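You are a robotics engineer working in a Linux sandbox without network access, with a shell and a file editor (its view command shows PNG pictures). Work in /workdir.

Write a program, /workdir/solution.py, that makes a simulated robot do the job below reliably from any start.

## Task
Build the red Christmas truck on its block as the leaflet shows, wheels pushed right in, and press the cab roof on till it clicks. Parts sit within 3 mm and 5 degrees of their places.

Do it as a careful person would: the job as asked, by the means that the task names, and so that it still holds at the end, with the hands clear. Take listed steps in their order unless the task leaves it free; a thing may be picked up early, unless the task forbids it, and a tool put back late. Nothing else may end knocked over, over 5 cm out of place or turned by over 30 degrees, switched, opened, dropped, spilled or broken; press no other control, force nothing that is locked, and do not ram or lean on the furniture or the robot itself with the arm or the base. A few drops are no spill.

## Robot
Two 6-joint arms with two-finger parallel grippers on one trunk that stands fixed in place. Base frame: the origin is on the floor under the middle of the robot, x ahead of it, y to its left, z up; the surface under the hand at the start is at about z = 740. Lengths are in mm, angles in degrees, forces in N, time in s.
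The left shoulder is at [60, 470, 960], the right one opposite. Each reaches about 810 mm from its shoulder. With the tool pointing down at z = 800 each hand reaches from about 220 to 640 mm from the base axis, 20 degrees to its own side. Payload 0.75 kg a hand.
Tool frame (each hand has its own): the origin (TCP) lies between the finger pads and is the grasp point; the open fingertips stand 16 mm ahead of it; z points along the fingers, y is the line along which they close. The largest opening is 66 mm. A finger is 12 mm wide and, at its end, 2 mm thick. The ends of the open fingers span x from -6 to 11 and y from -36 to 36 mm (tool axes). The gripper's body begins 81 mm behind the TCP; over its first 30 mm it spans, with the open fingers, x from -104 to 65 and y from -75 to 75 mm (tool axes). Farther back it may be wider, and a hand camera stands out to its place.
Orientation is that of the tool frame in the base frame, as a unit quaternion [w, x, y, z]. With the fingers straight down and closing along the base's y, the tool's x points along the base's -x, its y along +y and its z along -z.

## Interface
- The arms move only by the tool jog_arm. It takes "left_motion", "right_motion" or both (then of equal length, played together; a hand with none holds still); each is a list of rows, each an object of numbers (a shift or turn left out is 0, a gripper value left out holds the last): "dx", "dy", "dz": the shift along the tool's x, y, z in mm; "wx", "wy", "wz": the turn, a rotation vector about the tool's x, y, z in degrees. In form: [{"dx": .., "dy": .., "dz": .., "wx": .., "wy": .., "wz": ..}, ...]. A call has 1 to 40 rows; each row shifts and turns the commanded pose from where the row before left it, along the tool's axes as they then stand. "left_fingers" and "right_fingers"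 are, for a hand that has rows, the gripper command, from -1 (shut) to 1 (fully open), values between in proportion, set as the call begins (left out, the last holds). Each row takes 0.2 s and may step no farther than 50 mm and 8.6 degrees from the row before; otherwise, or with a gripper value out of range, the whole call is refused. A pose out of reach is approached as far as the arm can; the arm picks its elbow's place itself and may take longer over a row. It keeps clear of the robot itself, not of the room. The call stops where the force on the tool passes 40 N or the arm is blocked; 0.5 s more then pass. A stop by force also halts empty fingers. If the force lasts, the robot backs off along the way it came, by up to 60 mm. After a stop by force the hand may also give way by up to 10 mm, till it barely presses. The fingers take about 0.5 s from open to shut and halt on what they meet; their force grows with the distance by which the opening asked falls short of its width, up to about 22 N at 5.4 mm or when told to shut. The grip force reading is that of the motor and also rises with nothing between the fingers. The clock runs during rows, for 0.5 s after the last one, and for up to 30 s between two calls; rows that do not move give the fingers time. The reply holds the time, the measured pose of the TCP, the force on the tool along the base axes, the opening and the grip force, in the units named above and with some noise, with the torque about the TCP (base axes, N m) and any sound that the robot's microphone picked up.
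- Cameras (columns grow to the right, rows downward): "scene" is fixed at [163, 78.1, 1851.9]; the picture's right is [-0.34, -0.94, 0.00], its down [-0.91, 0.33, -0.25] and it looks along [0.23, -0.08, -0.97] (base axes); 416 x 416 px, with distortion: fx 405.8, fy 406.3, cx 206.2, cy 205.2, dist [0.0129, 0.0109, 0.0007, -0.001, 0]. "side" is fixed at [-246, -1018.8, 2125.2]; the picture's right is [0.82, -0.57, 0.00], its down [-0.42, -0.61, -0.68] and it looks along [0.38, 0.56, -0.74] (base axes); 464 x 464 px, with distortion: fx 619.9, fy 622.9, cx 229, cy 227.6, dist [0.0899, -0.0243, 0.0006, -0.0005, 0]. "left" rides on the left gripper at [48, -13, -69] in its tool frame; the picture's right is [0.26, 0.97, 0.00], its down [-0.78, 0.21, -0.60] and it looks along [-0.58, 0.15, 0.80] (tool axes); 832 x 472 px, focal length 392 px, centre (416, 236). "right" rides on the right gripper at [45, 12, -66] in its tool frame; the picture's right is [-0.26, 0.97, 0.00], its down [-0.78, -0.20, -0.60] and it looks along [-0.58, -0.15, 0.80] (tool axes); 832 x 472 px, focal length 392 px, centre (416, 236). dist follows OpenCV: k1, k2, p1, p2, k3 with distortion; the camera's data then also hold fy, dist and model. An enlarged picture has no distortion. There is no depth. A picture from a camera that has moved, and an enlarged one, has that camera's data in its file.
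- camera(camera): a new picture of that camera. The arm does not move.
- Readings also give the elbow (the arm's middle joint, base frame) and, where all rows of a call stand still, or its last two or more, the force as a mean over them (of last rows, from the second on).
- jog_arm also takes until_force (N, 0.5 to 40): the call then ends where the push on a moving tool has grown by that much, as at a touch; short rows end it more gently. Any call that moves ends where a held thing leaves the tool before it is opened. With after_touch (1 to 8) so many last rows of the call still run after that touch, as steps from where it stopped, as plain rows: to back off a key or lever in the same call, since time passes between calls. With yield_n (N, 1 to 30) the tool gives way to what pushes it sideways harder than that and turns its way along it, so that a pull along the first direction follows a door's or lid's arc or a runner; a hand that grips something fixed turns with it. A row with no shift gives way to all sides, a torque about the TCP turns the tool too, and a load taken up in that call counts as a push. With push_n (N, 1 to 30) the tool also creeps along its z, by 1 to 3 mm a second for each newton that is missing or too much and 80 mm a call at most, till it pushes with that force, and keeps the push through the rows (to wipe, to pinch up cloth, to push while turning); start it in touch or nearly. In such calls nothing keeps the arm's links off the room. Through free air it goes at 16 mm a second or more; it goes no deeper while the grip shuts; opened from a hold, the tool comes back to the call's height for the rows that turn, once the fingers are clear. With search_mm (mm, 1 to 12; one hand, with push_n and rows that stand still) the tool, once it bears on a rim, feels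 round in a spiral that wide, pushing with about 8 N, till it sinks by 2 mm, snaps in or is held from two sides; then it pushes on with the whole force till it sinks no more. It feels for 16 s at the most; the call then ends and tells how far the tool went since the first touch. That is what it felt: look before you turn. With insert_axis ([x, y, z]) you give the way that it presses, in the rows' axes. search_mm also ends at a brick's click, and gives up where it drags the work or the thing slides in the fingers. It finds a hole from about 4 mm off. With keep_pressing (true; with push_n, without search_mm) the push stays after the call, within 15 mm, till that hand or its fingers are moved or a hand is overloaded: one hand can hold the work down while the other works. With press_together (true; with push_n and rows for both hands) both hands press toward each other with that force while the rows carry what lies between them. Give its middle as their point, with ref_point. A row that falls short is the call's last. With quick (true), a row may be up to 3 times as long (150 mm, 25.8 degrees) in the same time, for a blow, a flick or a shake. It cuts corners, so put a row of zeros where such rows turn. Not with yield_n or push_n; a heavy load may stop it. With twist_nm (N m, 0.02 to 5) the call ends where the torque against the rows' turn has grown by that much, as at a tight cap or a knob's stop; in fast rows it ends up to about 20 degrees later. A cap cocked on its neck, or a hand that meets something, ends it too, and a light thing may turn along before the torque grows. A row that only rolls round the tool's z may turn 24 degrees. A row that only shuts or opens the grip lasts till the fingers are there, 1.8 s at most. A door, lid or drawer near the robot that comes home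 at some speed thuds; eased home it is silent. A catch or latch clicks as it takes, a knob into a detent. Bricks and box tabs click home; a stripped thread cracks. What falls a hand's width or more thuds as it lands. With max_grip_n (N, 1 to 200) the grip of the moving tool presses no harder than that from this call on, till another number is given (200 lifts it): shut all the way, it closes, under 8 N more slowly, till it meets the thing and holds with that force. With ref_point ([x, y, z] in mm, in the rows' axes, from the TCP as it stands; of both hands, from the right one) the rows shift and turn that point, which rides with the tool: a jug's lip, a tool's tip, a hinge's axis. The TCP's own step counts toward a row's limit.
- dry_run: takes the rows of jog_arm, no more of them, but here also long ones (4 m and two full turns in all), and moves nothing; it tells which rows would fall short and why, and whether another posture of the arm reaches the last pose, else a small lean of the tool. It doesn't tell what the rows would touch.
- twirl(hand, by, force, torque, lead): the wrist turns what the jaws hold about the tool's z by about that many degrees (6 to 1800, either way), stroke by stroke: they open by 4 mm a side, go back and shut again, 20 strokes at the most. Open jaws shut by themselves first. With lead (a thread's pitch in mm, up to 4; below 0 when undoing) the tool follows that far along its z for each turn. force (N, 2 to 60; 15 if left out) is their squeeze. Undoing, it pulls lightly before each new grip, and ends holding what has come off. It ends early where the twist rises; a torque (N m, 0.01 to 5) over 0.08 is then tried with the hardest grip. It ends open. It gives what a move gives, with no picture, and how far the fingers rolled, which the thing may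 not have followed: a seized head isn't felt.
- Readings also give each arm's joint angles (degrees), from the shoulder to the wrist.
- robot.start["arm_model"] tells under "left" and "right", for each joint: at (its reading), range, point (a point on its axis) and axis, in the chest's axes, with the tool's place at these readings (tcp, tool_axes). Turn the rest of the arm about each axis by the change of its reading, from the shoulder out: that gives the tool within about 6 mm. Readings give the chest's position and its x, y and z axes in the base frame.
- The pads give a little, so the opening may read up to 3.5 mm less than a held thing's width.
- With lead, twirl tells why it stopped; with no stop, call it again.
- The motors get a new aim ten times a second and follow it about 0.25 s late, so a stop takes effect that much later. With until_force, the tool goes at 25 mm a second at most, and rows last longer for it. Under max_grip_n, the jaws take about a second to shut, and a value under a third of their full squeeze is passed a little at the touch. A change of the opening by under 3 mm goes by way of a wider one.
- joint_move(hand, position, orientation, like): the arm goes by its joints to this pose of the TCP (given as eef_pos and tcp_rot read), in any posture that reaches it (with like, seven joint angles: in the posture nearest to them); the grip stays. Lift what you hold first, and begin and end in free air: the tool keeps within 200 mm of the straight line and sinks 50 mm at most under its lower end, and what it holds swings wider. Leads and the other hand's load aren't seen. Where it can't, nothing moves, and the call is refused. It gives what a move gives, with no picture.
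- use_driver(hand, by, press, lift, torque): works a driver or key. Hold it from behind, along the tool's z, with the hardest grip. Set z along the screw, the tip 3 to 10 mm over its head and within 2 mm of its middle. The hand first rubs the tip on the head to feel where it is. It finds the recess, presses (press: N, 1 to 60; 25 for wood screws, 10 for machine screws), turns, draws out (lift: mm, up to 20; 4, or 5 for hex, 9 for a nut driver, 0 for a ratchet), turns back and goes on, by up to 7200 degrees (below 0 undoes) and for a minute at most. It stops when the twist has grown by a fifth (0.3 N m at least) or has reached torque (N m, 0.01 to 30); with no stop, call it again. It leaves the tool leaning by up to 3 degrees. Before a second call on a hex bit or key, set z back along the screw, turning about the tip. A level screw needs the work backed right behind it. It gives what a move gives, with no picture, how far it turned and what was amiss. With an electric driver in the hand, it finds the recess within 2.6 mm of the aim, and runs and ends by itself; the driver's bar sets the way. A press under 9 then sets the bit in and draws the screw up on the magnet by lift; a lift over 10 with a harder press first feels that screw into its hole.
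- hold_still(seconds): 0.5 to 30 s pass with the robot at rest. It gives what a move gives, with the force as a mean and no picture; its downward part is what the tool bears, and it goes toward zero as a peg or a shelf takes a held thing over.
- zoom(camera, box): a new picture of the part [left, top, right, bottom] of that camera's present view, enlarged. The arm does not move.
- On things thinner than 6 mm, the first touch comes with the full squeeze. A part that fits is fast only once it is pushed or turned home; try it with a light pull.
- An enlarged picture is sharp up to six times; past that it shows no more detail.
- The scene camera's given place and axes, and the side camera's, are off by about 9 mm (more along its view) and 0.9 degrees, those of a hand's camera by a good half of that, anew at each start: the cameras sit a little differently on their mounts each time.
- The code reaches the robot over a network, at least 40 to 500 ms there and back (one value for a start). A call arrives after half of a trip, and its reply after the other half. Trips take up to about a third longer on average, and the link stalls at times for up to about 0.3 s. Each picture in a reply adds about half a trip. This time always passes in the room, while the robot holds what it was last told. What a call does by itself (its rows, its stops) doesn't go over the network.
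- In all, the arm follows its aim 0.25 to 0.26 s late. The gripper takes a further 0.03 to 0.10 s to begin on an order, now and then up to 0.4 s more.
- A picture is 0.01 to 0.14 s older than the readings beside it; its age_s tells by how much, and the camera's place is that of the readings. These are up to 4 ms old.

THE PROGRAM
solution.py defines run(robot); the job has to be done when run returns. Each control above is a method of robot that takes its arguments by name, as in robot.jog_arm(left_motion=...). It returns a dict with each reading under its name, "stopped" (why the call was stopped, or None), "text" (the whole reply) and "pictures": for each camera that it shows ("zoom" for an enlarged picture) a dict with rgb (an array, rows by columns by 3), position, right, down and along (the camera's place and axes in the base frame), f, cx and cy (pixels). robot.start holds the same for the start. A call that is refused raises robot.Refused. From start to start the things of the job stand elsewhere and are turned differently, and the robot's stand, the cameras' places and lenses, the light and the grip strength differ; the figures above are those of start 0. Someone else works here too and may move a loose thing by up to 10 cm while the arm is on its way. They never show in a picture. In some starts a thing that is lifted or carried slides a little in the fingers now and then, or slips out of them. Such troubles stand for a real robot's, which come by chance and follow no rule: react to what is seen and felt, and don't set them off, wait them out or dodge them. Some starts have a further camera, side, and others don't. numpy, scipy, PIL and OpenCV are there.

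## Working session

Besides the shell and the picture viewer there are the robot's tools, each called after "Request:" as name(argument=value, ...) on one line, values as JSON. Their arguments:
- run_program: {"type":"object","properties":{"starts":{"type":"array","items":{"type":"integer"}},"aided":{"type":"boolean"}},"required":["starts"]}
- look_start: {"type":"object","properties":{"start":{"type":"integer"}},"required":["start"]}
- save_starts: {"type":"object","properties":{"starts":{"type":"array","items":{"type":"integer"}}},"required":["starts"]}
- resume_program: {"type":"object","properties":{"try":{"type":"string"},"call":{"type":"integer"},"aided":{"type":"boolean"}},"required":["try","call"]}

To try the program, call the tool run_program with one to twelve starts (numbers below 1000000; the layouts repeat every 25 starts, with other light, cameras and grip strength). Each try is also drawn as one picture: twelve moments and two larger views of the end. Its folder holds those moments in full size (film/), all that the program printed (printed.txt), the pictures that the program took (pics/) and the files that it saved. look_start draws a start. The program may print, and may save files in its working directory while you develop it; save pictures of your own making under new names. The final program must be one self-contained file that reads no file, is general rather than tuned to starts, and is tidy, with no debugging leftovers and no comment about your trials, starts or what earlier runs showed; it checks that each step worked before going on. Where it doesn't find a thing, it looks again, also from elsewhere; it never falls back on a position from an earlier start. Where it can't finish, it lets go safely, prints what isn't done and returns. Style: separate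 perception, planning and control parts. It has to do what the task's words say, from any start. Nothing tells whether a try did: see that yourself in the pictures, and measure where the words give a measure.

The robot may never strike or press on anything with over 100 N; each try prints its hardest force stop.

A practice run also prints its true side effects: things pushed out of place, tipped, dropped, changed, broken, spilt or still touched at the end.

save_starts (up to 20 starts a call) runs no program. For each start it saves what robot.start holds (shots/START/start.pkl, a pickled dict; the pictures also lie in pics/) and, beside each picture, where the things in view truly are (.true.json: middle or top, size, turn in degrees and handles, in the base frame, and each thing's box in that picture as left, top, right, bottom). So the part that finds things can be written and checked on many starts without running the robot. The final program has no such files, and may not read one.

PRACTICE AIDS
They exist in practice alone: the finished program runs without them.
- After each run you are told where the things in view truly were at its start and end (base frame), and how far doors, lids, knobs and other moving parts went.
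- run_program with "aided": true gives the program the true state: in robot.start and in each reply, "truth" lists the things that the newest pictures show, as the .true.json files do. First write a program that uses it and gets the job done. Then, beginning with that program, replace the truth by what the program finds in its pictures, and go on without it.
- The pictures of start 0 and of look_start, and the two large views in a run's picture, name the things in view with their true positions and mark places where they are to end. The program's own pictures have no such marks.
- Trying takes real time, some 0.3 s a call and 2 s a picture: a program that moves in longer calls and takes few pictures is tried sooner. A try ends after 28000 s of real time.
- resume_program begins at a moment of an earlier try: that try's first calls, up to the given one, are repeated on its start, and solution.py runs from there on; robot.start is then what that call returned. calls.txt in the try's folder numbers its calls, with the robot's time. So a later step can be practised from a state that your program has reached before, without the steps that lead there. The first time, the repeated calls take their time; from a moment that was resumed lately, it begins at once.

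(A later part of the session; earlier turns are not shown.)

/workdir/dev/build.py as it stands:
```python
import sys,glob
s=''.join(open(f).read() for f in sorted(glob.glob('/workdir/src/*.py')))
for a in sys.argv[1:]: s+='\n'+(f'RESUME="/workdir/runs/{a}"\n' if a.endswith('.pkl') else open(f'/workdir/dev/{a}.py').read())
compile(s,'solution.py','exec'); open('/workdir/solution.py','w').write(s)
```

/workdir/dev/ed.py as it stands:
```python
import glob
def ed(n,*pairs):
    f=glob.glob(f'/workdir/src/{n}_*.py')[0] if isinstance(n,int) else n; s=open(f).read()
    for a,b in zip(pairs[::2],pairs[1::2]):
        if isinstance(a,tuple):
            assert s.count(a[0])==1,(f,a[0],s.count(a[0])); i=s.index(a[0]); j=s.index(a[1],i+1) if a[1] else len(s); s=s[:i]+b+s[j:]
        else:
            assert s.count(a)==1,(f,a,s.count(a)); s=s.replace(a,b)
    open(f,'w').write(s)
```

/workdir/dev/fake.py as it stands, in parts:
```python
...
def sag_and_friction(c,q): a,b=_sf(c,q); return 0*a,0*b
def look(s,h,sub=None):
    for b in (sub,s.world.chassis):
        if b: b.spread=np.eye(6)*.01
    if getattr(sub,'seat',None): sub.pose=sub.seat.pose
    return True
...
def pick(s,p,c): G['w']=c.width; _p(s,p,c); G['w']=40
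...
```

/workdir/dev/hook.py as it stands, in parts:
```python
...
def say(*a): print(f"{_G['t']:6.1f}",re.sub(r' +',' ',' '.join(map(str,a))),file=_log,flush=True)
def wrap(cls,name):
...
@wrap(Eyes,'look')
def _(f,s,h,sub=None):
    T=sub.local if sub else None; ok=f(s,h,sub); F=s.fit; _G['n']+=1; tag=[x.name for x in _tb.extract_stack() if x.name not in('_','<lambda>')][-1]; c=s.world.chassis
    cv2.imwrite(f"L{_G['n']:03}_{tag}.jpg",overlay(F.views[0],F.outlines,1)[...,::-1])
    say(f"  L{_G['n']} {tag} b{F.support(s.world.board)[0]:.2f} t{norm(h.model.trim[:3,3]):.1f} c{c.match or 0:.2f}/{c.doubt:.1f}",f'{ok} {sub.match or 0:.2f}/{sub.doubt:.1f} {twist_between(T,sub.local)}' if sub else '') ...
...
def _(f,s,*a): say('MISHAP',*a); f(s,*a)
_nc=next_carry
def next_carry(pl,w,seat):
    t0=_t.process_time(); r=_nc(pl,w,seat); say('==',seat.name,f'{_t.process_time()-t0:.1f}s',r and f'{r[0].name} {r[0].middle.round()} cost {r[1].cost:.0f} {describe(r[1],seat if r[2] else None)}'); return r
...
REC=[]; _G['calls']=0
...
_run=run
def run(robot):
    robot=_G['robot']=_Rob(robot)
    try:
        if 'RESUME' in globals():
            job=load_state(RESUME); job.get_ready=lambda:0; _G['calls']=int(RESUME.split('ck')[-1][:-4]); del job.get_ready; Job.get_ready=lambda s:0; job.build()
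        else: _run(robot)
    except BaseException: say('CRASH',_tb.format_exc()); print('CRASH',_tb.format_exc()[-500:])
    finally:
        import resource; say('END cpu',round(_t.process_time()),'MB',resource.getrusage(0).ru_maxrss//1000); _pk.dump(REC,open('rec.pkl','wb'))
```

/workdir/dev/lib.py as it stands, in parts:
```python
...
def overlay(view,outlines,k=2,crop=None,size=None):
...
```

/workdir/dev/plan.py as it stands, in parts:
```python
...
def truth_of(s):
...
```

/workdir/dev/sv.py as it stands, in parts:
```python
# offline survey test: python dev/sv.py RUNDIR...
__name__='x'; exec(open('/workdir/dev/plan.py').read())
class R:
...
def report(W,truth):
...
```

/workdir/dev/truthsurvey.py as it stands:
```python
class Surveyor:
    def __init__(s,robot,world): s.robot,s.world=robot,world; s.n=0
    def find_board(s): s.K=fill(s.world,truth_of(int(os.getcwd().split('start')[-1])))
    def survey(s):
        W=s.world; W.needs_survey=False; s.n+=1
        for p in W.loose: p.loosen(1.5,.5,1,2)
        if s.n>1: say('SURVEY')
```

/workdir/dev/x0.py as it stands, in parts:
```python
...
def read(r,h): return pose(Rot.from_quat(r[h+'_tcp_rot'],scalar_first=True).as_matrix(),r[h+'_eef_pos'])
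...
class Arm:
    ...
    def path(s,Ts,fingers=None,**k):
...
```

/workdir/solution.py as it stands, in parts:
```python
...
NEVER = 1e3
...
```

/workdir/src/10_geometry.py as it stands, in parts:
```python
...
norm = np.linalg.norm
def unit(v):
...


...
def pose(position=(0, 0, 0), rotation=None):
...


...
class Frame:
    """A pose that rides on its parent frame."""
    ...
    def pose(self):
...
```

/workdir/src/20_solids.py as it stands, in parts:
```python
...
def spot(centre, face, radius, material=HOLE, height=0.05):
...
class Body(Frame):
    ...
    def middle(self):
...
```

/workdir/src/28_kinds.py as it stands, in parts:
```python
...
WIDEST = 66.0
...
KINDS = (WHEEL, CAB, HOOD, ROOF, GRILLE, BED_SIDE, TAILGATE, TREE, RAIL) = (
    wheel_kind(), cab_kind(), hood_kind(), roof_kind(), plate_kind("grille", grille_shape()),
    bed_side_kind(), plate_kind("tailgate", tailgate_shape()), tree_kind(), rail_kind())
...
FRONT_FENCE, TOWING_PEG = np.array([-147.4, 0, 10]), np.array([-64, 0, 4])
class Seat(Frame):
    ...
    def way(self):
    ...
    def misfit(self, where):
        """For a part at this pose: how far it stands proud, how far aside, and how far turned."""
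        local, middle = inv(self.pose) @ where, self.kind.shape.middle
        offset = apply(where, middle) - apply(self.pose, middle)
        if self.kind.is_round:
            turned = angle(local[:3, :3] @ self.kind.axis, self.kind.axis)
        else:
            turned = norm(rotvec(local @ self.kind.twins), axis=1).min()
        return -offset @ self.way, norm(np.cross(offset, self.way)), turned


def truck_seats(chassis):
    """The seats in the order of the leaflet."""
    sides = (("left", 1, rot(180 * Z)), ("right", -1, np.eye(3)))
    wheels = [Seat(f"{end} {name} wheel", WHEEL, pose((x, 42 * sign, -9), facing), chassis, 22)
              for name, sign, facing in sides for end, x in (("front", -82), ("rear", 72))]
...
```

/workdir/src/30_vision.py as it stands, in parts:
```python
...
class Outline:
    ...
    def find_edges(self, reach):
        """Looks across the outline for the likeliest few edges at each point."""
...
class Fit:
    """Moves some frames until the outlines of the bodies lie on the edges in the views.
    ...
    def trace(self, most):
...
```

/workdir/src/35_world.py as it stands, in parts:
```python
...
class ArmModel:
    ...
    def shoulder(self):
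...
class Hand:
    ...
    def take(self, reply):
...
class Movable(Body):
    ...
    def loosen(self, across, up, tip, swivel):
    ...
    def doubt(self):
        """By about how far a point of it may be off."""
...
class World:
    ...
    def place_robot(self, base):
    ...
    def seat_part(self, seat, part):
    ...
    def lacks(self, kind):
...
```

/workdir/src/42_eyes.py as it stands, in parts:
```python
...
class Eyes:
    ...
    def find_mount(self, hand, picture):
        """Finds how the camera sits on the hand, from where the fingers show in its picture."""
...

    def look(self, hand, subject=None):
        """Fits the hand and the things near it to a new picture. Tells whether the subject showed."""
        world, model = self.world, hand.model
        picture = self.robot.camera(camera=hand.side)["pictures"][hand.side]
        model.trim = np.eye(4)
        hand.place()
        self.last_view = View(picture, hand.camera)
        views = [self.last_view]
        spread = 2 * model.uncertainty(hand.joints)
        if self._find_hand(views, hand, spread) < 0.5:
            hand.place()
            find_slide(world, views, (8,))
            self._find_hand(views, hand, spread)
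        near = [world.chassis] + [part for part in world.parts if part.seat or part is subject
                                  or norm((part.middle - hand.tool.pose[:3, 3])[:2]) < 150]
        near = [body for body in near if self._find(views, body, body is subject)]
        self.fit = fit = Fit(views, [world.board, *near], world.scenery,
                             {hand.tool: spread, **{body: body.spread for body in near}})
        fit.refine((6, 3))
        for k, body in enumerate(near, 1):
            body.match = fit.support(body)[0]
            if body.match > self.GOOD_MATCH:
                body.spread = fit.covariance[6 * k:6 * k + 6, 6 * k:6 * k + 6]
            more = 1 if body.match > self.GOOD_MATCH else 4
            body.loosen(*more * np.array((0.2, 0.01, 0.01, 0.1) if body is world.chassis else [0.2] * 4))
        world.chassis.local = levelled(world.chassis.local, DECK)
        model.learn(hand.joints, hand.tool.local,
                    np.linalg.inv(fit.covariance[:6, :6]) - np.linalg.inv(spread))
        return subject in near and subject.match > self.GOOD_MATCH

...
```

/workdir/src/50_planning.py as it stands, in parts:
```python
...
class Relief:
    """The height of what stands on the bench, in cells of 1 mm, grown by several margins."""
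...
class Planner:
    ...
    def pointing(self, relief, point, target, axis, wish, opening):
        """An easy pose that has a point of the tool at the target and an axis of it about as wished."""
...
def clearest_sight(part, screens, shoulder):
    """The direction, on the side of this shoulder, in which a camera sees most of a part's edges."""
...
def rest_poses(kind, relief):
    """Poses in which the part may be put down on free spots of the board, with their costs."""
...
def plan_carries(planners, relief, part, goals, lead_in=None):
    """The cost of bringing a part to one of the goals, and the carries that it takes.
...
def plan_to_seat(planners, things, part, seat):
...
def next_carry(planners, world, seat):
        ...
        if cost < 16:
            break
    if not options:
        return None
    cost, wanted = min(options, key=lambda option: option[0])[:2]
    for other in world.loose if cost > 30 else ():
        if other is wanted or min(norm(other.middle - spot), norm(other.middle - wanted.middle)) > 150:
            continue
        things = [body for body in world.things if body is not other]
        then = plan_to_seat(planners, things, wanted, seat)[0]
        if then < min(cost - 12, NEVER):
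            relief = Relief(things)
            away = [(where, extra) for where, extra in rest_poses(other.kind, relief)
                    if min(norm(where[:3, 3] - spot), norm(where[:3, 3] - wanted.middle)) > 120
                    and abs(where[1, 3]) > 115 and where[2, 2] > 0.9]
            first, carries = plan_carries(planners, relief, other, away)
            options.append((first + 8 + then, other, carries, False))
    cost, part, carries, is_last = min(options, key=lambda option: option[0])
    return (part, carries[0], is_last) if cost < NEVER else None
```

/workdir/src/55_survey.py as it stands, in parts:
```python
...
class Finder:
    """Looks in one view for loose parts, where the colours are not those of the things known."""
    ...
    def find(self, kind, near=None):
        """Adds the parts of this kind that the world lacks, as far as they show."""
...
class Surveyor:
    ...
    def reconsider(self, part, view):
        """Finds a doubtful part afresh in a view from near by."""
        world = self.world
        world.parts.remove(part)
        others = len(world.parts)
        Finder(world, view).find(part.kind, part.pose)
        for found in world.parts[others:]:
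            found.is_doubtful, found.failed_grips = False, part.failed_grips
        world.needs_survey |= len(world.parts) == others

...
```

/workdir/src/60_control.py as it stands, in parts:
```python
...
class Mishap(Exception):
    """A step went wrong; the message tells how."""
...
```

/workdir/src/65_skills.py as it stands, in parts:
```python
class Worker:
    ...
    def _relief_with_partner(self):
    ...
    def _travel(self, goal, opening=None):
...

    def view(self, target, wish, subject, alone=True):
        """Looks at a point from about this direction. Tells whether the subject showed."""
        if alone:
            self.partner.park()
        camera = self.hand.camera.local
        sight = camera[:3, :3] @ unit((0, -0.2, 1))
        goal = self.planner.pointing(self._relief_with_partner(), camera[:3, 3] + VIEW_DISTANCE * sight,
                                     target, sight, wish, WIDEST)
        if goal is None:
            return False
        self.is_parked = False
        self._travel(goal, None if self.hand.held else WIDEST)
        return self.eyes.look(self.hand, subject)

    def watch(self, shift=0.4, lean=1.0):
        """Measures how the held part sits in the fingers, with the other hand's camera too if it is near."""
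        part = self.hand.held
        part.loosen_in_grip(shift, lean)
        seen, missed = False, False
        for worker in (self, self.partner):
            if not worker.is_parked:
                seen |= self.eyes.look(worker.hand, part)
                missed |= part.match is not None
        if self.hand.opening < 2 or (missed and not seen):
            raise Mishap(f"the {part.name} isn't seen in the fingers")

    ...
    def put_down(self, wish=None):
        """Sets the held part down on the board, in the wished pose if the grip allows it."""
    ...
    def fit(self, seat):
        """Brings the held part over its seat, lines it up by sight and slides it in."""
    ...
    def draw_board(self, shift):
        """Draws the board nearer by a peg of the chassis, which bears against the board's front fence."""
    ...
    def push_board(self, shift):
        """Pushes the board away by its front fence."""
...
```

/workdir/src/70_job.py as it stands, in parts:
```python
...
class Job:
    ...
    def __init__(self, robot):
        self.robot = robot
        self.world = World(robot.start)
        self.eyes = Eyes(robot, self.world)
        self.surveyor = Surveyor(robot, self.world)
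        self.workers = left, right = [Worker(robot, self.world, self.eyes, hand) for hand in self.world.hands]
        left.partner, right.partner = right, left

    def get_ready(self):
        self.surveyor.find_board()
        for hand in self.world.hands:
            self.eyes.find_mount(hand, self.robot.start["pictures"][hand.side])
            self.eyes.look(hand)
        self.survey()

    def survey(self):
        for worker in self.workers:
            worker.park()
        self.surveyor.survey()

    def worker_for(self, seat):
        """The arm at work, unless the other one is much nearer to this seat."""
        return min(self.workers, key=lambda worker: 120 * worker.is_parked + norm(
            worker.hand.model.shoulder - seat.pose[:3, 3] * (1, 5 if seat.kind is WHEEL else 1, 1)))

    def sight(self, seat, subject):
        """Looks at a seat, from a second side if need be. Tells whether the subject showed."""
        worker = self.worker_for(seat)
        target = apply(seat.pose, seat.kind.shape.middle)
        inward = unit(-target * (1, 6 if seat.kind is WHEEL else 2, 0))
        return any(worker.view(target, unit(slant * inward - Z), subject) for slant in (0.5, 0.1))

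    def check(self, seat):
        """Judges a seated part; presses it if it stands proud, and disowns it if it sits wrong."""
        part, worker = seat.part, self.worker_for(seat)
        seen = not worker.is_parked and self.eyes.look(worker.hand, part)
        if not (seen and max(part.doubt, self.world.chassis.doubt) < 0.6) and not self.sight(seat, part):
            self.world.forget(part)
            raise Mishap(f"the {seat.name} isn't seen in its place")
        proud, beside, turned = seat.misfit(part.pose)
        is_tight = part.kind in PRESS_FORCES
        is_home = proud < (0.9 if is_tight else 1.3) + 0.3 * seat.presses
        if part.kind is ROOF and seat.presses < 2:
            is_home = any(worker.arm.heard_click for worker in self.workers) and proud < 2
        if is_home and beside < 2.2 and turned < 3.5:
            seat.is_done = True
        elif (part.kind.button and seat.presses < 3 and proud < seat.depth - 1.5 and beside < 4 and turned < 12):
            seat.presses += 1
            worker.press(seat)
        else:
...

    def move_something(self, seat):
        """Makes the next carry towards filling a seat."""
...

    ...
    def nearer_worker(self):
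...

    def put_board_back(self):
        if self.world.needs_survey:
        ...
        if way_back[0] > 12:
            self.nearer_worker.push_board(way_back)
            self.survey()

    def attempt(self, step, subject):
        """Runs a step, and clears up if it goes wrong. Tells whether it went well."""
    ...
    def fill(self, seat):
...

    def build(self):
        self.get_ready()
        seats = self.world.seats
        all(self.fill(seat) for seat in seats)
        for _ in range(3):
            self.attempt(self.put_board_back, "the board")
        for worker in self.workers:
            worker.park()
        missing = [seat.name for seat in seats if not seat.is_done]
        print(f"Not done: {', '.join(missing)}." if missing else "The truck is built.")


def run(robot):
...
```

```bash
cd /workdir && cat > /tmp/e.py <<'E'
import sys; sys.path.insert(0,'/workdir/dev')
from ed import ed
ed(42,'''    def look(self, hand, subject=None):
        """Fits the hand and the things near it to a new picture. Tells whether the subject showed."""
        world, model = self.world, hand.model
        picture = self.robot.camera(camera=hand.side)["pictures"][hand.side]
''','''    def look(self, hand, subject=None, reply=None):
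        """Fits the hand and the things near it to a new picture. Tells whether the subject showed."""
        world, model = self.world, hand.model
        picture = (reply or self.robot.camera(camera=hand.side))["pictures"][hand.side]
''')
ed(65,('''    def view(self, target''','''    def watch('''),'''    def aim(self, target, wish, alone=True):
        """Points the camera at a spot from about this direction. Tells whether the arm could."""
        if alone:
            self.partner.park()
        camera = self.hand.camera.local
        sight = camera[:3, :3] @ unit((0, -0.2, 1))
        goal = self.planner.pointing(self._relief_with_partner(), camera[:3, 3] + VIEW_DISTANCE * sight,
                                     target, sight, wish, WIDEST)
        if goal is not None:
            self.is_parked = False
            self._travel(goal, None if self.hand.held else WIDEST)
        return goal is not None

    def view(self, target, wish, subject, alone=True):
        """Looks at a spot. Tells whether the subject showed."""
        return self.aim(target, wish, alone) and self.eyes.look(self.hand, subject)

''')
ed(50,'''def next_carry(''','''def plan_aside(planners, things, part, spots):
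    """A plan to put a part down away from the truck and from these spots."""
    relief = Relief([body for body in things if body is not part])
    away = [(where, cost) for where, cost in rest_poses(part.kind, relief)
            if min(norm(where[:3, 3] - spot) for spot in spots) > 120
            and abs(where[1, 3]) > 115 and where[2, 2] > 0.9]
    return plan_carries(planners, relief, part, away)


def next_carry(''',
('''        things = [body for body in world.things if body is not other]
        then''','''            options.append((first'''),'''        then = plan_to_seat(planners, [body for body in world.things if body is not other], wanted, seat)[0]
        if then < min(cost - 12, NEVER):
            first, carries = plan_aside(planners, world.things, other, (spot, wanted.middle))
''')
ed(55,'''            found.is_doubtful, found.failed_grips = False, part.failed_grips''','''            found.is_doubtful = norm(found.middle - part.middle) > 40
            found.failed_grips = list(part.failed_grips)''')
ed(70,('''    def get_ready(''','''    def worker_for('''),'''    def get_ready(self):
        """Finds the board and the parts, and from the hands' first pictures where the hands truly are."""
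        world, start = self.world, self.robot.start
        world.place_robot(pose(-500 * X - BOARD_HEIGHT * Z))
        self.park()
        if not self.surveyor.find_board():
            raise Mishap("the board isn't found")
        for worker in self.workers:
            hand = worker.hand
            hand.take(start)
            self.eyes.find_mount(hand, start["pictures"][hand.side])
            self.eyes.look(hand, reply=start)
            hand.take(worker.arm.reply)

    def park(self):
        for worker in self.workers:
            worker.park()

    def survey(self):
        self.park()
        self.surveyor.survey()

    def worker_near(self, spot):
        return min(self.workers, key=lambda worker: norm(worker.hand.model.shoulder - spot))

    def inspect(self, part):
        """Takes a close look at a part whose pose is in doubt."""
        worker = self.worker_near(part.middle)
        part.is_doubtful = False
        if worker.aim(part.middle, clearest_sight(part, self.world.things, worker.hand.model.shoulder)):
            self.eyes.look(worker.hand)
            self.surveyor.reconsider(part, self.eyes.last_view)

    def locate(self, kind):
        """Makes sure of the loose parts of a kind. What the scene camera misses, the hands look for."""
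        world = self.world
        if world.needs_survey:
            self.survey()
        for y, x in itertools.product((130, 330, -130, -330), (-100, 130)):
            worker = self.worker_near((x, y, 0))
            if not any(part.kind is kind for part in world.loose) and worker.aim((x, y, 70), -Z):
                self.eyes.look(worker.hand)
                Finder(world, self.eyes.last_view).find(kind)
        for part in world.loose:
            if part.kind is kind and part.is_doubtful:
                self.inspect(part)

''',
('''    def move_something(''','''    def put_board_back('''),'''    def take(self, part, carry, seat=None):
        """Picks a part up, after a look at the truck if the arm or the seat needs one."""
        world = self.world
        worker = self.workers[world.hands.index(carry.hand)]
        if len(carry.hand.model.sightings) < 2 or (seat and world.chassis.doubt > 0.6):
            worker.view((seat or world.chassis).pose[:3, 3] * (1, 0, 1), -Z, world.chassis)
        worker.pick(part, carry)
        return worker

    def move_something(self, seat):
        """Makes the next carry towards filling a seat."""
        world = self.world
        if seat.kind is CAB:
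            self.bring_tail_within_reach()
        self.locate(seat.kind)
        candidates = [part for part in world.loose if part.kind is seat.kind]
        for part in candidates:
            if seat.holds(part.pose):
                return world.seat_part(seat, part)
        step = next_carry(self.planners, world, seat)
        if step is None:
            world.needs_survey = True
            for part in candidates:
                part.is_doubtful = True
            raise Mishap(f"no {seat.kind.name} can be brought to its place")
        part, carry, is_last = step
        if part.is_doubtful:
            self.inspect(part)
        elif is_last:
            self.take(part, carry, seat).fit(seat)
        else:
            self.take(part, carry).put_down(carry.goal)

    def bring_tail_within_reach(self):
        """Over the cab the arms don't reach far, so a distant board is drawn nearer for a while."""
        world = self.world
        for _ in range(2):
            if world.needs_survey:
                self.survey()
            excess = -np.mean([hand.model.shoulder[0] for hand in world.hands]) - self.EASY_REACH
            if excess < 25:
                return
            for part in world.loose:
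                x, y, _ = part.middle
                if x < world.board.shape.low[0] and abs(y) < world.board.shape.high[1] + part.shape.radius:
                    for carry in plan_aside(self.planners, world.things, part, [np.zeros(3)])[1][:1]:
                        self.take(part, carry).put_down(carry.goal)
            self.worker_near(TOWING_PEG).draw_board(-excess * X)

''',
'''            self.nearer_worker.push_board(way_back)''','''            self.worker_near(FRONT_FENCE).push_board(way_back)''',
'''        elif (part.kind.button and seat.presses < 3 and proud < seat.depth - 1.5 and beside < 4 and turned < 12):''','''        elif part.kind.button and seat.presses < 3 and seat.holds(part.pose):''',
'''        left.partner, right.partner = right, left
''','''        left.partner, right.partner = right, left
        self.planners = [left.planner, right.planner]
''',
('''    def build(''','''def run('''),'''    def build(self):
        seats = self.world.seats
        if any(self.attempt(self.get_ready, "the start") for _ in range(3)):
            all(self.fill(seat) for seat in seats)
            for _ in range(3):
                self.attempt(self.put_board_back, "the board")
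            any(self.attempt(self.park, "the end") for _ in range(3))
        missing = [seat.name for seat in seats if not seat.is_done]
        print(f"Not done: {', '.join(missing)}." if missing else "The truck is built.")


''')
ed(28,'''        return -offset @ self.way, norm(np.cross(offset, self.way)), turned
''','''        return -offset @ self.way, norm(np.cross(offset, self.way)), turned

    def holds(self, where):
        """Whether a part at this pose has entered it, if only part of the way."""
        proud, beside, turned = self.misfit(where)
        return -3 < proud < self.depth - 1.5 and beside < 4 and turned < 12
''')
ed('/workdir/dev/hook.py','''def _(f,s,h,sub=None):
    T=sub.local if sub else None; ok=f(s,h,sub);''','''def _(f,s,h,sub=None,**k):
    T=sub.local if sub else None; ok=f(s,h,sub,**k);''','''def _(f,s,h,sub=None):
    ok=f(s,h,sub); REC''','''def _(f,s,h,sub=None,**k):
    ok=f(s,h,sub,**k); REC''',
'''_nc=next_carry
''','''exec('def report'+open('/workdir/dev/sv.py').read().split('def report')[1].split('ims=[]')[0])
def _draw(W,v,tag):
    F=Fit([v],W.parts+[W.board,W.chassis,W.leaflet,W.divider],W.things,{Frame():[1]*6}); F.trace(300); [o.find_edges(3) for o in F.outlines]; _G['n']+=1
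    cv2.imwrite(f"L{_G['n']:03}_{tag}.jpg",overlay(v,F.outlines,1)[...,::-1])
def _pt(p): return f"{p.name}{'?'*int(p.is_doubtful)} {p.middle.round()} up{p.pose[2,:3]} {p.match or 0:.2f}"
@wrap(Surveyor,'_find_parts')
def _(f,s,v):
    W=s.world; old=list(W.parts); t0=_t.process_time(); f(s,v); dt=_t.process_time()-t0; _draw(W,v,'survey')
    say(f"SURVEY L{_G['n']} {dt:.0f}s",report(W,truth_of(int(os.getcwd().split('start')[-1]))) if not old else f"lost {[_pt(p) for p in old if p not in W.parts]} new {[_pt(p) for p in W.parts if p not in old]} lacks {[k.name for k in KINDS if W.lacks(k)]}")
@wrap(Surveyor,'reconsider')
def _(f,s,p,v):
    W=s.world; old=list(W.parts); a=_pt(p); t0=_t.process_time(); f(s,p,v); dt=_t.process_time()-t0; _draw(W,v,'inspect'); say(f"INSPECT L{_G['n']} {dt:.0f}s",a,'->',[_pt(p) for p in W.parts if p not in old])
_nc=next_carry
''')
open('/workdir/dev/truthsurvey.py','w').write('''class Surveyor:
    def __init__(s,robot,world): s.robot,s.world=robot,world; s.n=0
    def find_board(s): s.K=fill(s.world,truth_of(int(os.getcwd().split('start')[-1]))); s.survey(); return True
    def reconsider(s,p,v): pass
    def survey(s):
        W=s.world; W.needs_survey=False; s.n+=1
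        for p in W.loose: p.loosen(1.5,.5,1,2)
        if s.n>1: say('SURVEY')
''')
ed('/workdir/dev/fake.py','def look(s,h,sub=None):','def look(s,h,sub=None,**k):')
E
python /tmp/e.py && python dev/build.py hook truthsurvey && time python dev/fake.py 8 | tail -26
```

```text
At the cab: the fingers missed the peg.
At the cab: the fingers missed the peg.
At the cab: the fingers missed the peg.
At the cab: the fingers missed the peg.
At the cab: the fingers missed the peg.
At the cab: the fingers missed the peg.
At the cab: the fingers missed the peg.
At the cab: the fingers missed the peg.
At the cab: the fingers missed the peg.
At the cab: the fingers missed the peg.
At the cab: the fingers missed the peg.
At the cab: the fingers missed the peg.
At the cab: the fingers missed the peg.
At the cab: the fingers missed the peg.
Not done: cab, hood, roof, grille, left bed side, right bed side, tailgate, rear tree, front tree, left stake rail, right stake rail.
79
  12.4 == front left wheel 0.1s wheel [-64. 91. 23.] cost 5 l w46 tilt25 gaze16 skew15 spare23 at[-1. -7. -3.] short2/0
  69.6 == rear left wheel 0.7s wheel [-135. 124. 23.] cost 22 l w46 tilt41 gaze22 skew30 spare7 at[-1. -7. -2.] short2/0
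 116.5 == front right wheel 0.1s wheel [ -38. -104. 23.] cost 3 r w46 tilt20 gaze18 skew0 spare30 at[ 0. -7. -3.] short2/0
 186.3 == rear right wheel 0.1s wheel [-160. -130. 23.] cost 7 r w46 tilt25 gaze16 skew15 spare12 at[ 1. -7. -3.] short2/0
 258.8 MISHAP the fingers missed the peg
 462.7 END cpu 8 MB 162

real	0m8.184s
user	0m7.839s
sys	0m0.270s
```

```bash
cd /workdir && python dev/build.py hook && cat dev/sum.py dev/lg.sh
```

```text
# one line per carry
import sys,re,glob
for d in sorted(sum((glob.glob(f'/workdir/runs/{a}') for a in sys.argv[1:]),[])):
    out=d.split('/')[-1]
    for l in open(d+'/log.txt'):
        t,l=l[:6].strip(),l[6:].strip(); w=l.split(' ')
        if w[0]=='==': m=re.match(r'== (.*?) [\d.]+s (.*?)( \[|$)',l); out+=f"\n{t.split('.')[0]} {m[1]}"+('' if m[2] in m[1] else f'({m[2]})')+('' if 'short' in l else '>rest')
        elif w[0]=='peck': out+=' +' if w[1]=='True' else ' -'
        elif w[0]=='misfit': out+=f" {w[1][0]}"+re.sub(r'\.?\s+',' ',l[l.index('['):]).replace('[ ','[').replace(' 0.',' .').replace('[0.','[.')
        elif w[0] in('MISHAP','TEXT','CRASH','BENCH','END','SURVEY'): out+=' '+l[:70].replace('MISHAP','!')
        elif w[0] in('PRESS','OFF'): out+=' '+w[0]
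    print(out)
# lg RUN t0 t1 [grep]
awk -v a=$2 -v b=$3 '$1+0>=a && $1+0<=b' /workdir/runs/$1/log.txt | grep -E "${4:-.}" | sed -E 's/ +/ /g; s/\[ /[/g; s/ \]/]/g; s/([0-9])\.([] ])/\1\2/g; s/([^0-9])0\./\1./g; s/^ ?([0-9]+)\.[0-9]/\1/' | cut -c1-150
```

Request:
run_program(starts=[26,27,28,33])

```text
start 26: the program ran to its end; ended at 796 s after 371 calls; force stops 15, the hardest at 40 N; side effects: none; picture: runs/025_start26/film.png
truly, at the start (base frame, mm): truck wheel middle [312.0, 100.0, 771.0], turned 89.0 degrees; truck wheel middle [427.0, 83.0, 771.0], turned 114.0 degrees; bed side middle [546.0, 68.0, 766.0], turned -58.0 degrees; stake rail middle [525.0, 145.0, 775.0], turned 0.0 degrees; little fir tree middle [642.0, 243.0, 790.0], turned 95.0 degrees; truck wheel middle [290.0, -174.0, 771.0], turned 0.0 degrees; truck wheel middle [397.0, -195.0, 771.0], turned 116.0 degrees; bed side middle [500.0, -180.0, 766.0], turned 0.0 degrees; stake rail middle [597.0, -372.0, 762.0], turned 167.0 degrees; little fir tree middle [469.0, -296.0, 799.0], turned -169.0 degrees; truck hood middle [294.0, 203.0, 768.0], turned -164.0 degrees; truck cab middle [380.0, -290.0, 789.0], turned 0.0 degrees; radiator grille middle [400.0, 195.0, 773.0], turned 0.0 degrees; tailgate middle [470.0, 210.0, 773.0], turned 0.0 degrees; cab roof middle [290.0, -335.0, 756.0], turned -91.0 degrees; truck chassis middle [422.0, -50.0, 781.0], turned 0.0 degrees
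truly, at the end (base frame, mm): truck wheel middle [344.0, -14.0, 775.0], turned 178.0 degrees; truck wheel middle [497.0, -17.0, 775.0], turned 179.0 degrees; bed side middle [546.0, 64.0, 766.0], turned -57.0 degrees; stake rail middle [525.0, 142.0, 775.0], turned 0.0 degrees; little fir tree middle [642.0, 243.0, 790.0], turned 95.0 degrees; truck wheel middle [496.0, -94.0, 775.0], turned -2.0 degrees; bed side middle [501.0, -184.0, 766.0], turned 0.0 degrees; stake rail middle [597.0, -372.0, 762.0], turned 167.0 degrees; little fir tree middle [470.0, -300.0, 799.0], turned -169.0 degrees; truck hood middle [343.0, -53.0, 804.0], turned -1.0 degrees; truck cab middle [408.0, -54.0, 825.0], turned -1.0 degrees; radiator grille middle [303.0, -52.0, 797.0], turned -1.0 degrees; tailgate middle [470.0, 206.0, 773.0], turned 0.0 degrees; cab roof middle [408.0, -54.0, 864.0], turned -1.0 degrees; red napkin middle [376.0, 425.0, 756.0], its own corners [[355.0, 524.0, 741.0], [283.0, 417.0, 745.0], [344.0, 330.0, 769.0], [477.0, 463.0, 741.0]], 35% lying open; cross panel middle [397.0, -865.0, 804.0], turned -90.0 degrees
in row 5 (left hand): the force on the tool passed its limit at 40 N (the readings are from after the stop) (hand on the other arm); the commanded pose is now the measured one.
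At the grille: the left arm was stopped: stopped in row 5 (left hand): the force on the tool passed its limit at 40 N (the readings are from after the stop) (hand on the other arm); the commanded pose is now the measured one.
At the grille: the left arm was stopped: stopped in row 5 (left hand): the force on the tool passed its limit at 40 N (the readings are from after the stop); the commanded pose is now the measured one.
At the grille: the left arm was stopped: stopped in row 5 (left hand): the force on the tool passed its limit at 40 N (the readings are from after the stop) (hand on the other arm); the commanded pose is now the measured one.
At the grille: the left arm was stopped: stopped in row 6 (left hand): the force on the tool passed its limit at 40 N (the readings are from after the stop) (hand on the other arm); the commanded pose is now the measured one.
At the grille: the left arm was stopped: stopped in row 5 (left hand): the force on the tool passed its limit at 40 N (the readings are from after the stop) (hand on the other arm); the commanded pose is now the measured one.
At the grille: the left arm was stopped: stopped in row 5 (left hand): the force on the tool passed its limit at 40 N (the readings are from after the stop) (hand on the other arm); the commanded pose is now the measured one.
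At the grille: the left arm was stopped: stopped in row 6 (left hand): the force on the tool passed its limit at 40 N (the readings are from after the stop) (hand on the other arm); the commanded pose is now the measured one.
At the grille: the left arm was stopped: stopped in row 5 (left hand): the force on the tool passed its limit at 40 N (the readings are from after the stop) (hand on the other arm); the commanded pose is now the measured one.
At the end: the left arm was stopped: stopped in row 5 (left hand): the force on the tool passed its limit at 40 N (the readings are from after the stop) (hand on the other arm); the commanded pose is now the measured one.
At the end: the left arm was stopped: stopped in row 6 (left hand): the force on the tool passed its limit at 40 N (the readings are from after the stop); the commanded pose is now the measured one.
Not done: grille, left bed side, right bed side, tailgate, rear tree, front tree, left stake rail, right stake rail.

start 27: the program ran to its end; ended at 572 s after 342 calls; force stops 0; side effects: none; picture: runs/025_start27/film.png
truly, at the start (base frame, mm): truck wheel middle [340.0, 174.0, 771.0], turned -180.0 degrees; truck wheel middle [413.0, 161.0, 771.0], turned 91.0 degrees; bed side middle [539.0, 148.0, 766.0], turned -164.0 degrees; stake rail middle [593.0, 205.0, 771.0], turned 176.0 degrees; little fir tree middle [575.0, 289.0, 799.0], turned -110.0 degrees; truck wheel middle [340.0, -74.0, 771.0], turned 0.0 degrees; truck wheel middle [420.0, -74.0, 771.0], turned 0.0 degrees; bed side middle [517.0, -57.0, 766.0], turned -156.0 degrees; stake rail middle [591.0, -286.0, 753.0], turned 165.0 degrees; little fir tree middle [697.0, -98.0, 767.0], turned -76.0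 degrees; truck hood middle [327.0, 318.0, 768.0], turned -15.0 degrees; truck cab middle [473.0, -198.0, 789.0], turned 83.0 degrees; radiator grille middle [450.0, 295.0, 773.0], turned 0.0 degrees; tailgate middle [520.0, 310.0, 773.0], turned 0.0 degrees; cab roof middle [324.0, -216.0, 756.0], turned 150.0 degrees; truck chassis middle [472.0, 50.0, 781.0], turned 0.0 degrees
truly, at the end (base frame, mm): truck wheel middle [548.0, 86.0, 775.0], turned 177.0 degrees; truck wheel middle [394.0, 91.0, 775.0], turned 178.0 degrees; bed side middle [401.0, 300.0, 766.0], turned -120.0 degrees; stake rail middle [593.0, 205.0, 771.0], turned 176.0 degrees; little fir tree middle [575.0, 289.0, 799.0], turned -110.0 degrees; truck wheel middle [344.0, -37.0, 767.0], turned 1.0 degrees; truck wheel middle [392.0, 15.0, 775.0], turned -2.0 degrees; bed side middle [477.0, -125.0, 766.0], turned 0.0 degrees; stake rail middle [590.0, -286.0, 752.0], turned 165.0 degrees; little fir tree middle [697.0, -98.0, 767.0], turned -76.0 degrees; truck hood middle [327.0, 318.0, 768.0], turned -15.0 degrees; truck cab middle [473.0, -198.0, 789.0], turned 83.0 degrees; radiator grille middle [450.0, 295.0, 773.0], turned 0.0 degrees; tailgate middle [520.0, 310.0, 773.0], turned 0.0 degrees; cab roof middle [324.0, -216.0, 756.0], turned 149.0 degrees; cross panel middle [447.0, -765.0, 804.0], turned -90.0 degrees
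At the rear right wheel: the wheel is no longer where it was.
At the rear right wheel: no wheel can be brought to its place.
At the rear right wheel: no wheel can be brought to its place.
At the rear right wheel: no wheel can be brought to its place.
At the rear right wheel: no wheel can be brought to its place.
At the rear right wheel: no wheel can be brought to its place.
At the rear right wheel: no wheel can be brought to its place.
At the rear right wheel: no wheel can be brought to its place.
At the rear right wheel: no wheel can be brought to its place.
At the rear right wheel: no wheel can be brought to its place.
At the rear right wheel: no wheel can be brought to its place.
At the rear right wheel: no wheel can be brought to its place.
At the rear right wheel: no wheel can be brought to its place.
Not done: rear right wheel, cab, hood, roof, grille, left bed side, right bed side, tailgate, rear tree, front tree, left stake rail, right stake rail.

start 28: the program ran to its end; ended at 1108 s after 431 calls; force stops 0; side effects: truck wheel2 on the floor; picture: runs/025_start28/film.png
truly, at the start (base frame, mm): truck wheel middle [290.0, 174.0, 771.0], turned -180.0 degrees; truck wheel middle [438.0, 176.0, 771.0], turned -46.0 degrees; bed side middle [604.0, -10.0, 766.0], turned 86.0 degrees; stake rail middle [610.0, 230.0, 752.0], turned 98.0 degrees; little fir tree middle [618.0, 352.0, 790.0], turned 8.0 degrees; truck wheel middle [260.0, -102.0, 771.0], turned -121.0 degrees; truck wheel middle [385.0, -100.0, 771.0], turned 33.0 degrees; bed side middle [478.0, -38.0, 766.0], turned 174.0 degrees; stake rail middle [502.0, -234.0, 753.0], turned -91.0 degrees; little fir tree middle [622.0, -287.0, 790.0], turned 52.0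 degrees; truck hood middle [316.0, 273.0, 768.0], turned 171.0 degrees; truck cab middle [380.0, -190.0, 789.0], turned 0.0 degrees; radiator grille middle [400.0, 295.0, 773.0], turned 0.0 degrees; tailgate middle [470.0, 310.0, 773.0], turned 0.0 degrees; cab roof middle [267.0, -208.0, 756.0], turned 122.0 degrees; truck chassis middle [422.0, 50.0, 781.0], turned 0.0 degrees
truly, at the end (base frame, mm): truck wheel middle [345.0, 96.0, 775.0], turned 179.0 degrees; truck wheel middle [499.0, 92.0, 775.0], turned 178.0 degrees; bed side middle [605.0, -6.0, 766.0], turned 85.0 degrees; stake rail middle [612.0, 233.0, 753.0], turned 95.0 degrees; little fir tree middle [618.0, 352.0, 790.0], turned 8.0 degrees; truck wheel middle [890.0, 266.0, 14.0], turned 149.0 degrees; truck wheel middle [343.0, 18.0, 775.0], turned -2.0 degrees; bed side middle [439.0, -100.0, 766.0], turned -90.0 degrees; stake rail middle [503.0, -230.0, 753.0], turned -91.0 degrees; little fir tree middle [622.0, -287.0, 790.0], turned 52.0 degrees; truck hood middle [318.0, 277.0, 768.0], turned 171.0 degrees; truck cab middle [381.0, -185.0, 789.0], turned 0.0 degrees; radiator grille middle [402.0, 299.0, 773.0], turned 0.0 degrees; tailgate middle [472.0, 314.0, 773.0], turned 0.0 degrees; cab roof middle [268.0, -203.0, 756.0], turned 122.0 degrees; cross panel middle [397.0, -765.0, 804.0], turned -90.0 degrees
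At the rear right wheel: the wheel is no longer where it was.
At the rear right wheel: no wheel can be brought to its place.
At the rear right wheel: no wheel can be brought to its place.
At the rear right wheel: no wheel can be brought to its place.
At the rear right wheel: no wheel can be brought to its place.
At the rear right wheel: no wheel can be brought to its place.
At the rear right wheel: no wheel can be brought to its place.
At the rear right wheel: no wheel can be brought to its place.
At the rear right wheel: no wheel can be brought to its place.
At the rear right wheel: no wheel can be brought to its place.
At the rear right wheel: no wheel can be brought to its place.
At the rear right wheel: no wheel can be brought to its place.
At the rear right wheel: no wheel can be brought to its place.
Not done: rear right wheel, cab, hood, roof, grille, left bed side, right bed side, tailgate, rear tree, front tree, left stake rail, right stake rail.

start 33: the program ran to its end; ended at 818 s after 565 calls; force stops 0; side effects: none; picture: runs/025_start33/film.png
truly, at the start (base frame, mm): truck wheel middle [390.0, 74.0, 771.0], turned -180.0 degrees; truck wheel middle [461.0, 41.0, 771.0], turned -88.0 degrees; bed side middle [578.0, 92.0, 766.0], turned -13.0 degrees; stake rail middle [625.0, 145.0, 775.0], turned 0.0 degrees; little fir tree middle [459.0, 112.0, 799.0], turned 108.0 degrees; truck wheel middle [365.0, -180.0, 771.0], turned -150.0 degrees; truck wheel middle [487.0, -154.0, 771.0], turned -67.0 degrees; bed side middle [658.0, -182.0, 766.0], turned -26.0 degrees; stake rail middle [726.0, -371.0, 762.0], turned -109.0 degrees; little fir tree middle [604.0, -313.0, 799.0], turned 142.0 degrees; truck hood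 middle [389.0, 230.0, 768.0], turned 106.0 degrees; truck cab middle [514.0, -331.0, 789.0], turned -56.0 degrees; radiator grille middle [500.0, 195.0, 773.0], turned 0.0 degrees; tailgate middle [570.0, 210.0, 773.0], turned 0.0 degrees; cab roof middle [390.0, -290.0, 756.0], turned 0.0 degrees; truck chassis middle [522.0, -50.0, 781.0], turned 0.0 degrees
truly, at the end (base frame, mm): truck wheel middle [498.0, -6.0, 775.0], turned -176.0 degrees; truck wheel middle [345.0, -11.0, 775.0], turned -180.0 degrees; bed side middle [486.0, 96.0, 766.0], turned -12.0 degrees; stake rail middle [524.0, 151.0, 775.0], turned 2.0 degrees; little fir tree middle [364.0, 115.0, 799.0], turned 107.0 degrees; truck wheel middle [501.0, -85.0, 775.0], turned 0.0 degrees; truck wheel middle [347.0, -89.0, 775.0], turned 3.0 degrees; bed side middle [574.0, -172.0, 766.0], turned -24.0 degrees; stake rail middle [726.0, -371.0, 762.0], turned -109.0 degrees; little fir tree middle [527.0, -305.0, 799.0], turned 145.0 degrees; truck hood middle [346.0, -50.0, 804.0], turned 2.0 degrees; truck cab middle [411.0, -48.0, 825.0], turned 2.0 degrees; radiator grille middle [306.0, -51.0, 797.0], turned 2.0 degrees; tailgate middle [467.0, 214.0, 773.0], turned 2.0 degrees; cab roof middle [411.0, -48.0, 864.0], turned -178.0 degrees; truck chassis middle [425.0, -47.0, 781.0], turned 2.0 degrees
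At the grille: the left arm fell short of its goal.
At the grille: the left arm fell short of its goal.
At the grille: the left arm fell short of its goal.
At the grille: the left arm fell short of its goal.
At the grille: the left arm fell short of its goal.
At the grille: the left arm fell short of its goal.
At the grille: the left arm fell short of its goal.
At the grille: the left arm fell short of its goal.
At the grille: the left arm fell short of its goal.
At the grille: the left arm fell short of its goal.
At the grille: the left arm fell short of its goal.
At the grille: the left arm fell short of its goal.
At the grille: the left arm fell short of its goal.
At the board: the left arm fell short of its goal.
At the board: the left arm fell short of its goal.
At the board: the left arm fell short of its goal.
At the end: the left arm fell short of its goal.
At the end: the left arm fell short of its goal.
At the end: the left arm fell short of its goal.
Not done: grille, left bed side, right bed side, tailgate, rear tree, front tree, left stake rail, right stake rail.
```

```bash
cd /workdir; python dev/sum.py '025*' | cut -c1-330
```

```text
025_start26 SURVEY L1 13s base[-12 -5 -5.] stake rail 0.62 d[-17 4 -0.] t1/0 y-0
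13 front left wheel + f[.6 .6 .4] c[1 .8 1.5] PRESS c[-0.3 1.2 .6]
134 rear left wheel BENCH [-0.4 4.1 0. ] [ 0. 0. -0.1] [-0.4 4.1 0. ] + f[8 .9 2.6] c[6.6 .7 1.8] PRESS c[.1 1.3 1.1]
224 front right wheel + f[.2 .5 .5] c[.2 1.2 1.1]
308 rear right wheel + f[1.6 .7 .7] c[.1 .7 1.8]
375 cab - f[12 1.7 .5] + f[.4 .1 .1] c[.2 .1 .3]
451 hood + f[.1 .3 .3] c[-0.2 .5 .1]
524 roof TEXT ['heard: snap'] + f[.7 .3 .2] c[.6 .2 1.1]
595 grille - f[9.4 2.2 .6] + f[3.9 .4 2.1] TEXT ['stopped in row 8 (left hand): the force on the tool passed its  ! the left arm was stopped: stopped in row 8 (left hand): the for TEXT ['stopped in row 6 (left hand): the force on the tool passed its  ! the left arm was stopped: stopped in row 6 (left hand): the for TEXT ['stoppe
025_start27 SURVEY L1 22s base[3 4 2.] stake rail 0.54 d[ 2 -0 -7.] t90/64 y0; tre
11 front left wheel + f[1.7 .6 .3] c[.5 .9 .6]
110 rear left wheel(bed side)>rest
139 rear left wheel + f[1.5 .8 .9] c[.6 .2 1.4]
204 front right wheel + f[-0.1 .7 .3] c[-0.1 1.7 .8]
283 rear right wheel(bed side)>rest
318 rear right wheel ! the wheel is no longer where it was BENCH [ 0. -0. 0.] [0. 0. 0.] [ 0. -0. 0.] SURVEY L42 2s lost ['grille? [-25. 244. 24.] up[-0. -1. -0.1] 0.00'] n
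347 rear right wheel(None)>rest ! no wheel can be brought to its place BENCH [0. 0.1 0. ] [ 0. 0. -0.] [0. 0. 0.] SURVEY L45 1s lost [] new [] lacks []
366 rear right wheel(None)>rest ! no wheel can be brought to its place BENCH [ 0. -0. 0.] [ 0. 0. -0.] [0.1 0. 0. ] SURVEY L48 1s lost [] new [] lacks []
386 rear right wheel(None)>rest ! no wheel can be brought to its place BENCH [-0. 0. 0.] [0. 0. 0.] [0.1 0. 0. ] SURVEY L51 1s lost [] new [] lacks []
405 rear right wheel(None)>rest ! no wheel can be brought to its place BENCH [0. 0. 0.] [ 0. 0. -0.] [0.1 0.1 0. ] SURVEY L54 1s lost [] new [] lacks []
424 rear right wheel(None)>rest ! no wheel can be brought to its place BENCH [-0. -0. 0.] [0. 0. 0.] [0.1 0. 0. ] SURVEY L57 1s lost [] new [] lacks []
443 rear right wheel(None)>rest ! no wheel can be brought to its place BENCH [-0. 0. 0.] [ 0. 0. -0.] [0. 0. 0.] SURVEY L60 1s lost [] new [] lacks []
462 rear right wheel(None)>rest ! no wheel can be brought to its place BENCH [0. 0. 0.] [0. 0. 0.] [0.1 0.1 0. ] SURVEY L63 1s lost [] new [] lacks []
481 rear right wheel(None)>rest ! no wheel can be brought to its place BENCH [ 0. -0. 0.] [0. 0. 0.] [0.1 0.1 0. ] SURVEY L66 1s lost [] new [] lacks []
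501 rear right wheel(None)>rest ! no wheel can be brought to its place BENCH [0. 0. 0.] [ 0. 0. -0.] [0.1 0.1 0. ] SURVEY L69 1s lost [] new [] lacks []
521 rear right wheel(None)>rest ! no wheel can be brought to its place BENCH [ 0. -0. 0.] [0. 0. 0.] [0.1 0.1 0. ] SURVEY L72 1s lost [] new [] lacks []
540 rear right wheel(None)>rest ! no wheel can be brought to its place BENCH [-0.1 0.1 0. ] [ 0. 0. -0.] [-0. 0.1 0. ] SURVEY L75 1s lost [] new [] lacks []
560 rear right wheel(None)>rest ! no wheel can be brought to its place BENCH [ 0.1 -0. 0. ] [0. 0. 0.] [0.1 0.1 0. ] SURVEY L78 1s lost [] new [] lacks [] END cpu 98 MB 584
025_start28 SURVEY L1 13s base[ 7 9 -12.]
12 front left wheel + f[2.8 1.5 .9] c[1 1.1 1 ] PRESS c[.2 1.6 .9]
135 rear left wheel + f[2 1.1 .7] c[.2 .8 1.5]
206 front right wheel - f[20 1.2 .9] + f[3 1.2 .6] c[3.4 1.1 2.2] PRESS TEXT ['heard: thud, thud, thud'] c[.6 1.2 1.1]
325 rear right wheel(bed side)>rest BENCH [-1.4 -3.8 0. ] [0. 0. 0.2] [-1.4 -3.8 0. ]
366 rear right wheel ! the wheel is no longer where it was SURVEY L43 8s lost [] new [] lacks ['wheel']
488 rear right wheel(None)>rest ! no wheel can be brought to its place BENCH [-0.2 -0.7 0. ] [0. 0. 0.] [-1.6 -4.6 0. ] SURVEY L52 8s lost [] new [] lacks ['wheel']
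604 rear right wheel(None)>rest ! no wheel can be brought to its place BENCH [-0.1 -0.1 0. ] [ 0. 0. -0.] [-1.7 -4.7 0. ] SURVEY L61 8s lost [] new ['wheel? [-234. -34. 93.] up[0. 0. 1.] 0.40'
637 rear right wheel(None)>rest ! no wheel can be brought to its place BENCH [0.1 0. 0. ] [0. 0. 0.] [-1.6 -4.7 0. ] SURVEY L64 7s lost [] new ['wheel? [-117. 5. 61.] up[0.6 0.1 0.8] 0.50
667 rear right wheel(None)>rest ! no wheel can be brought to its place BENCH [-0.1 0. 0. ] [ 0. 0. -0.] [-1.7 -4.7 0. ] SURVEY L67 7s lost [] new ['wheel? [-235. -32. 92.] up[0. 0.1 1. ] 0.4
699 rear right wheel(None)>rest ! no wheel can be brought to its place BENCH [ 0.1 -0. 0. ] [0. 0. 0.] [-1.6 -4.7 0. ] SURVEY L70 8s lost [] new [] lacks ['wheel']
808 rear right wheel(None)>rest ! no wheel can be brought to its place BENCH [-0.1 0. 0. ] [ 0. 0. -0.] [-1.6 -4.7 0. ] SURVEY L79 8s lost [] new ['wheel? [-234. -34. 93.] up[0. 0. 1.] 0.42'
841 rear right wheel(None)>rest ! no wheel can be brought to its place BENCH [0. 0. 0.] [0. 0. 0.] [-1.6 -4.7 0. ] SURVEY L82 9s lost [] new ['wheel? [-234. -34. 93.] up[ 1. 0.1 -0. ] 0
873 rear right wheel(None)>rest ! no wheel can be brought to its place BENCH [ 0. -0. 0.] [0. 0. 0.] [-1.6 -4.7 0. ] SURVEY L85 9s lost [] new ['wheel? [-234. -31. 92.] up[0. 0.1 1. ] 0.4
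906 rear right wheel(None)>rest ! no wheel can be brought to its place BENCH [-0. -0. 0.] [0. 0. 0.] [-1.6 -4.7 0. ] SURVEY L88 9s lost [] new [] lacks ['wheel']
1024 rear right wheel(None)>rest ! no wheel can be brought to its place BENCH [-0.1 0. 0. ] [ 0. 0. -0.] [-1.7 -4.7 0. ] SURVEY L97 9s lost [] new ['wheel? [-234. -34. 93.] up[0. 0. 1.] 0.40'
1059 rear right wheel(None)>rest ! no wheel can be brought to its place BENCH [ 0.2 -0. 0. ] [0. 0. 0.] [-1.6 -4.7 0. ] SURVEY L100 8s lost [] new ['wheel? [-117. 5. 62.] up[0.3 0.1 0.9] 0.4
1090 rear right wheel(None)>rest ! no wheel can be brought to its place BENCH [-0.1 0.2 0. ] [ 0. 0. -0.] [-1.6 -4.6 0. ] SURVEY L103 9s lost [] new [] lacks ['wheel'] END cpu 385 MB 577
025_start33 SURVEY L1 13s base[-0 5 5.]
11 front left wheel - f[19.9 2.3 1.1] + f[0 1.3 .2] c[.6 .6 .9]
112 rear left wheel + f[.3 1 .5] c[.2 .8 1.4]
171 front right wheel + f[.5 1.1 .2] c[.4 1.4 .8]
252 rear right wheel + f[.7 .7 1.1] c[.3 .6 2 ] BENCH [96.8 0.6 -0. ] [0. 0. 0.] [96.8 0.6 0. ] BENCH [-0.4 -3.3 0. ] [ 0. 0. -1.8] [96.4 -5.6 0. ] SURVEY L41 5s lost ['cab [ -6. -284. 40.] up[ 0. -0. 1.] 0.83', 'hood 
369 cab + f[.6 .5 0 ] c[.3 .4 .1]
436 hood - f[11.8 2.4 .9] + f[-0.3 .6 .5] c[-0.4 .5 .7]
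511 roof - f[8.7 2.5 .8] - f[8.9 2.5 1 ] TEXT ['heard: snap'] + f[.5 .4 .6] c[.7 .3 1.3]
621 grille + f[-4 2.6 2.4] TEXT ['left hand out of reach, approached as far as the arm can: row 4 OFF TEXT ['left hand out of reach, approached as far as the arm can: row 1 TEXT ['left hand out of reach, approached as far as the arm can: row 1 OFF TEXT ['left hand out of reach, approached as far as the arm can: row 1 TEXT ['left
```

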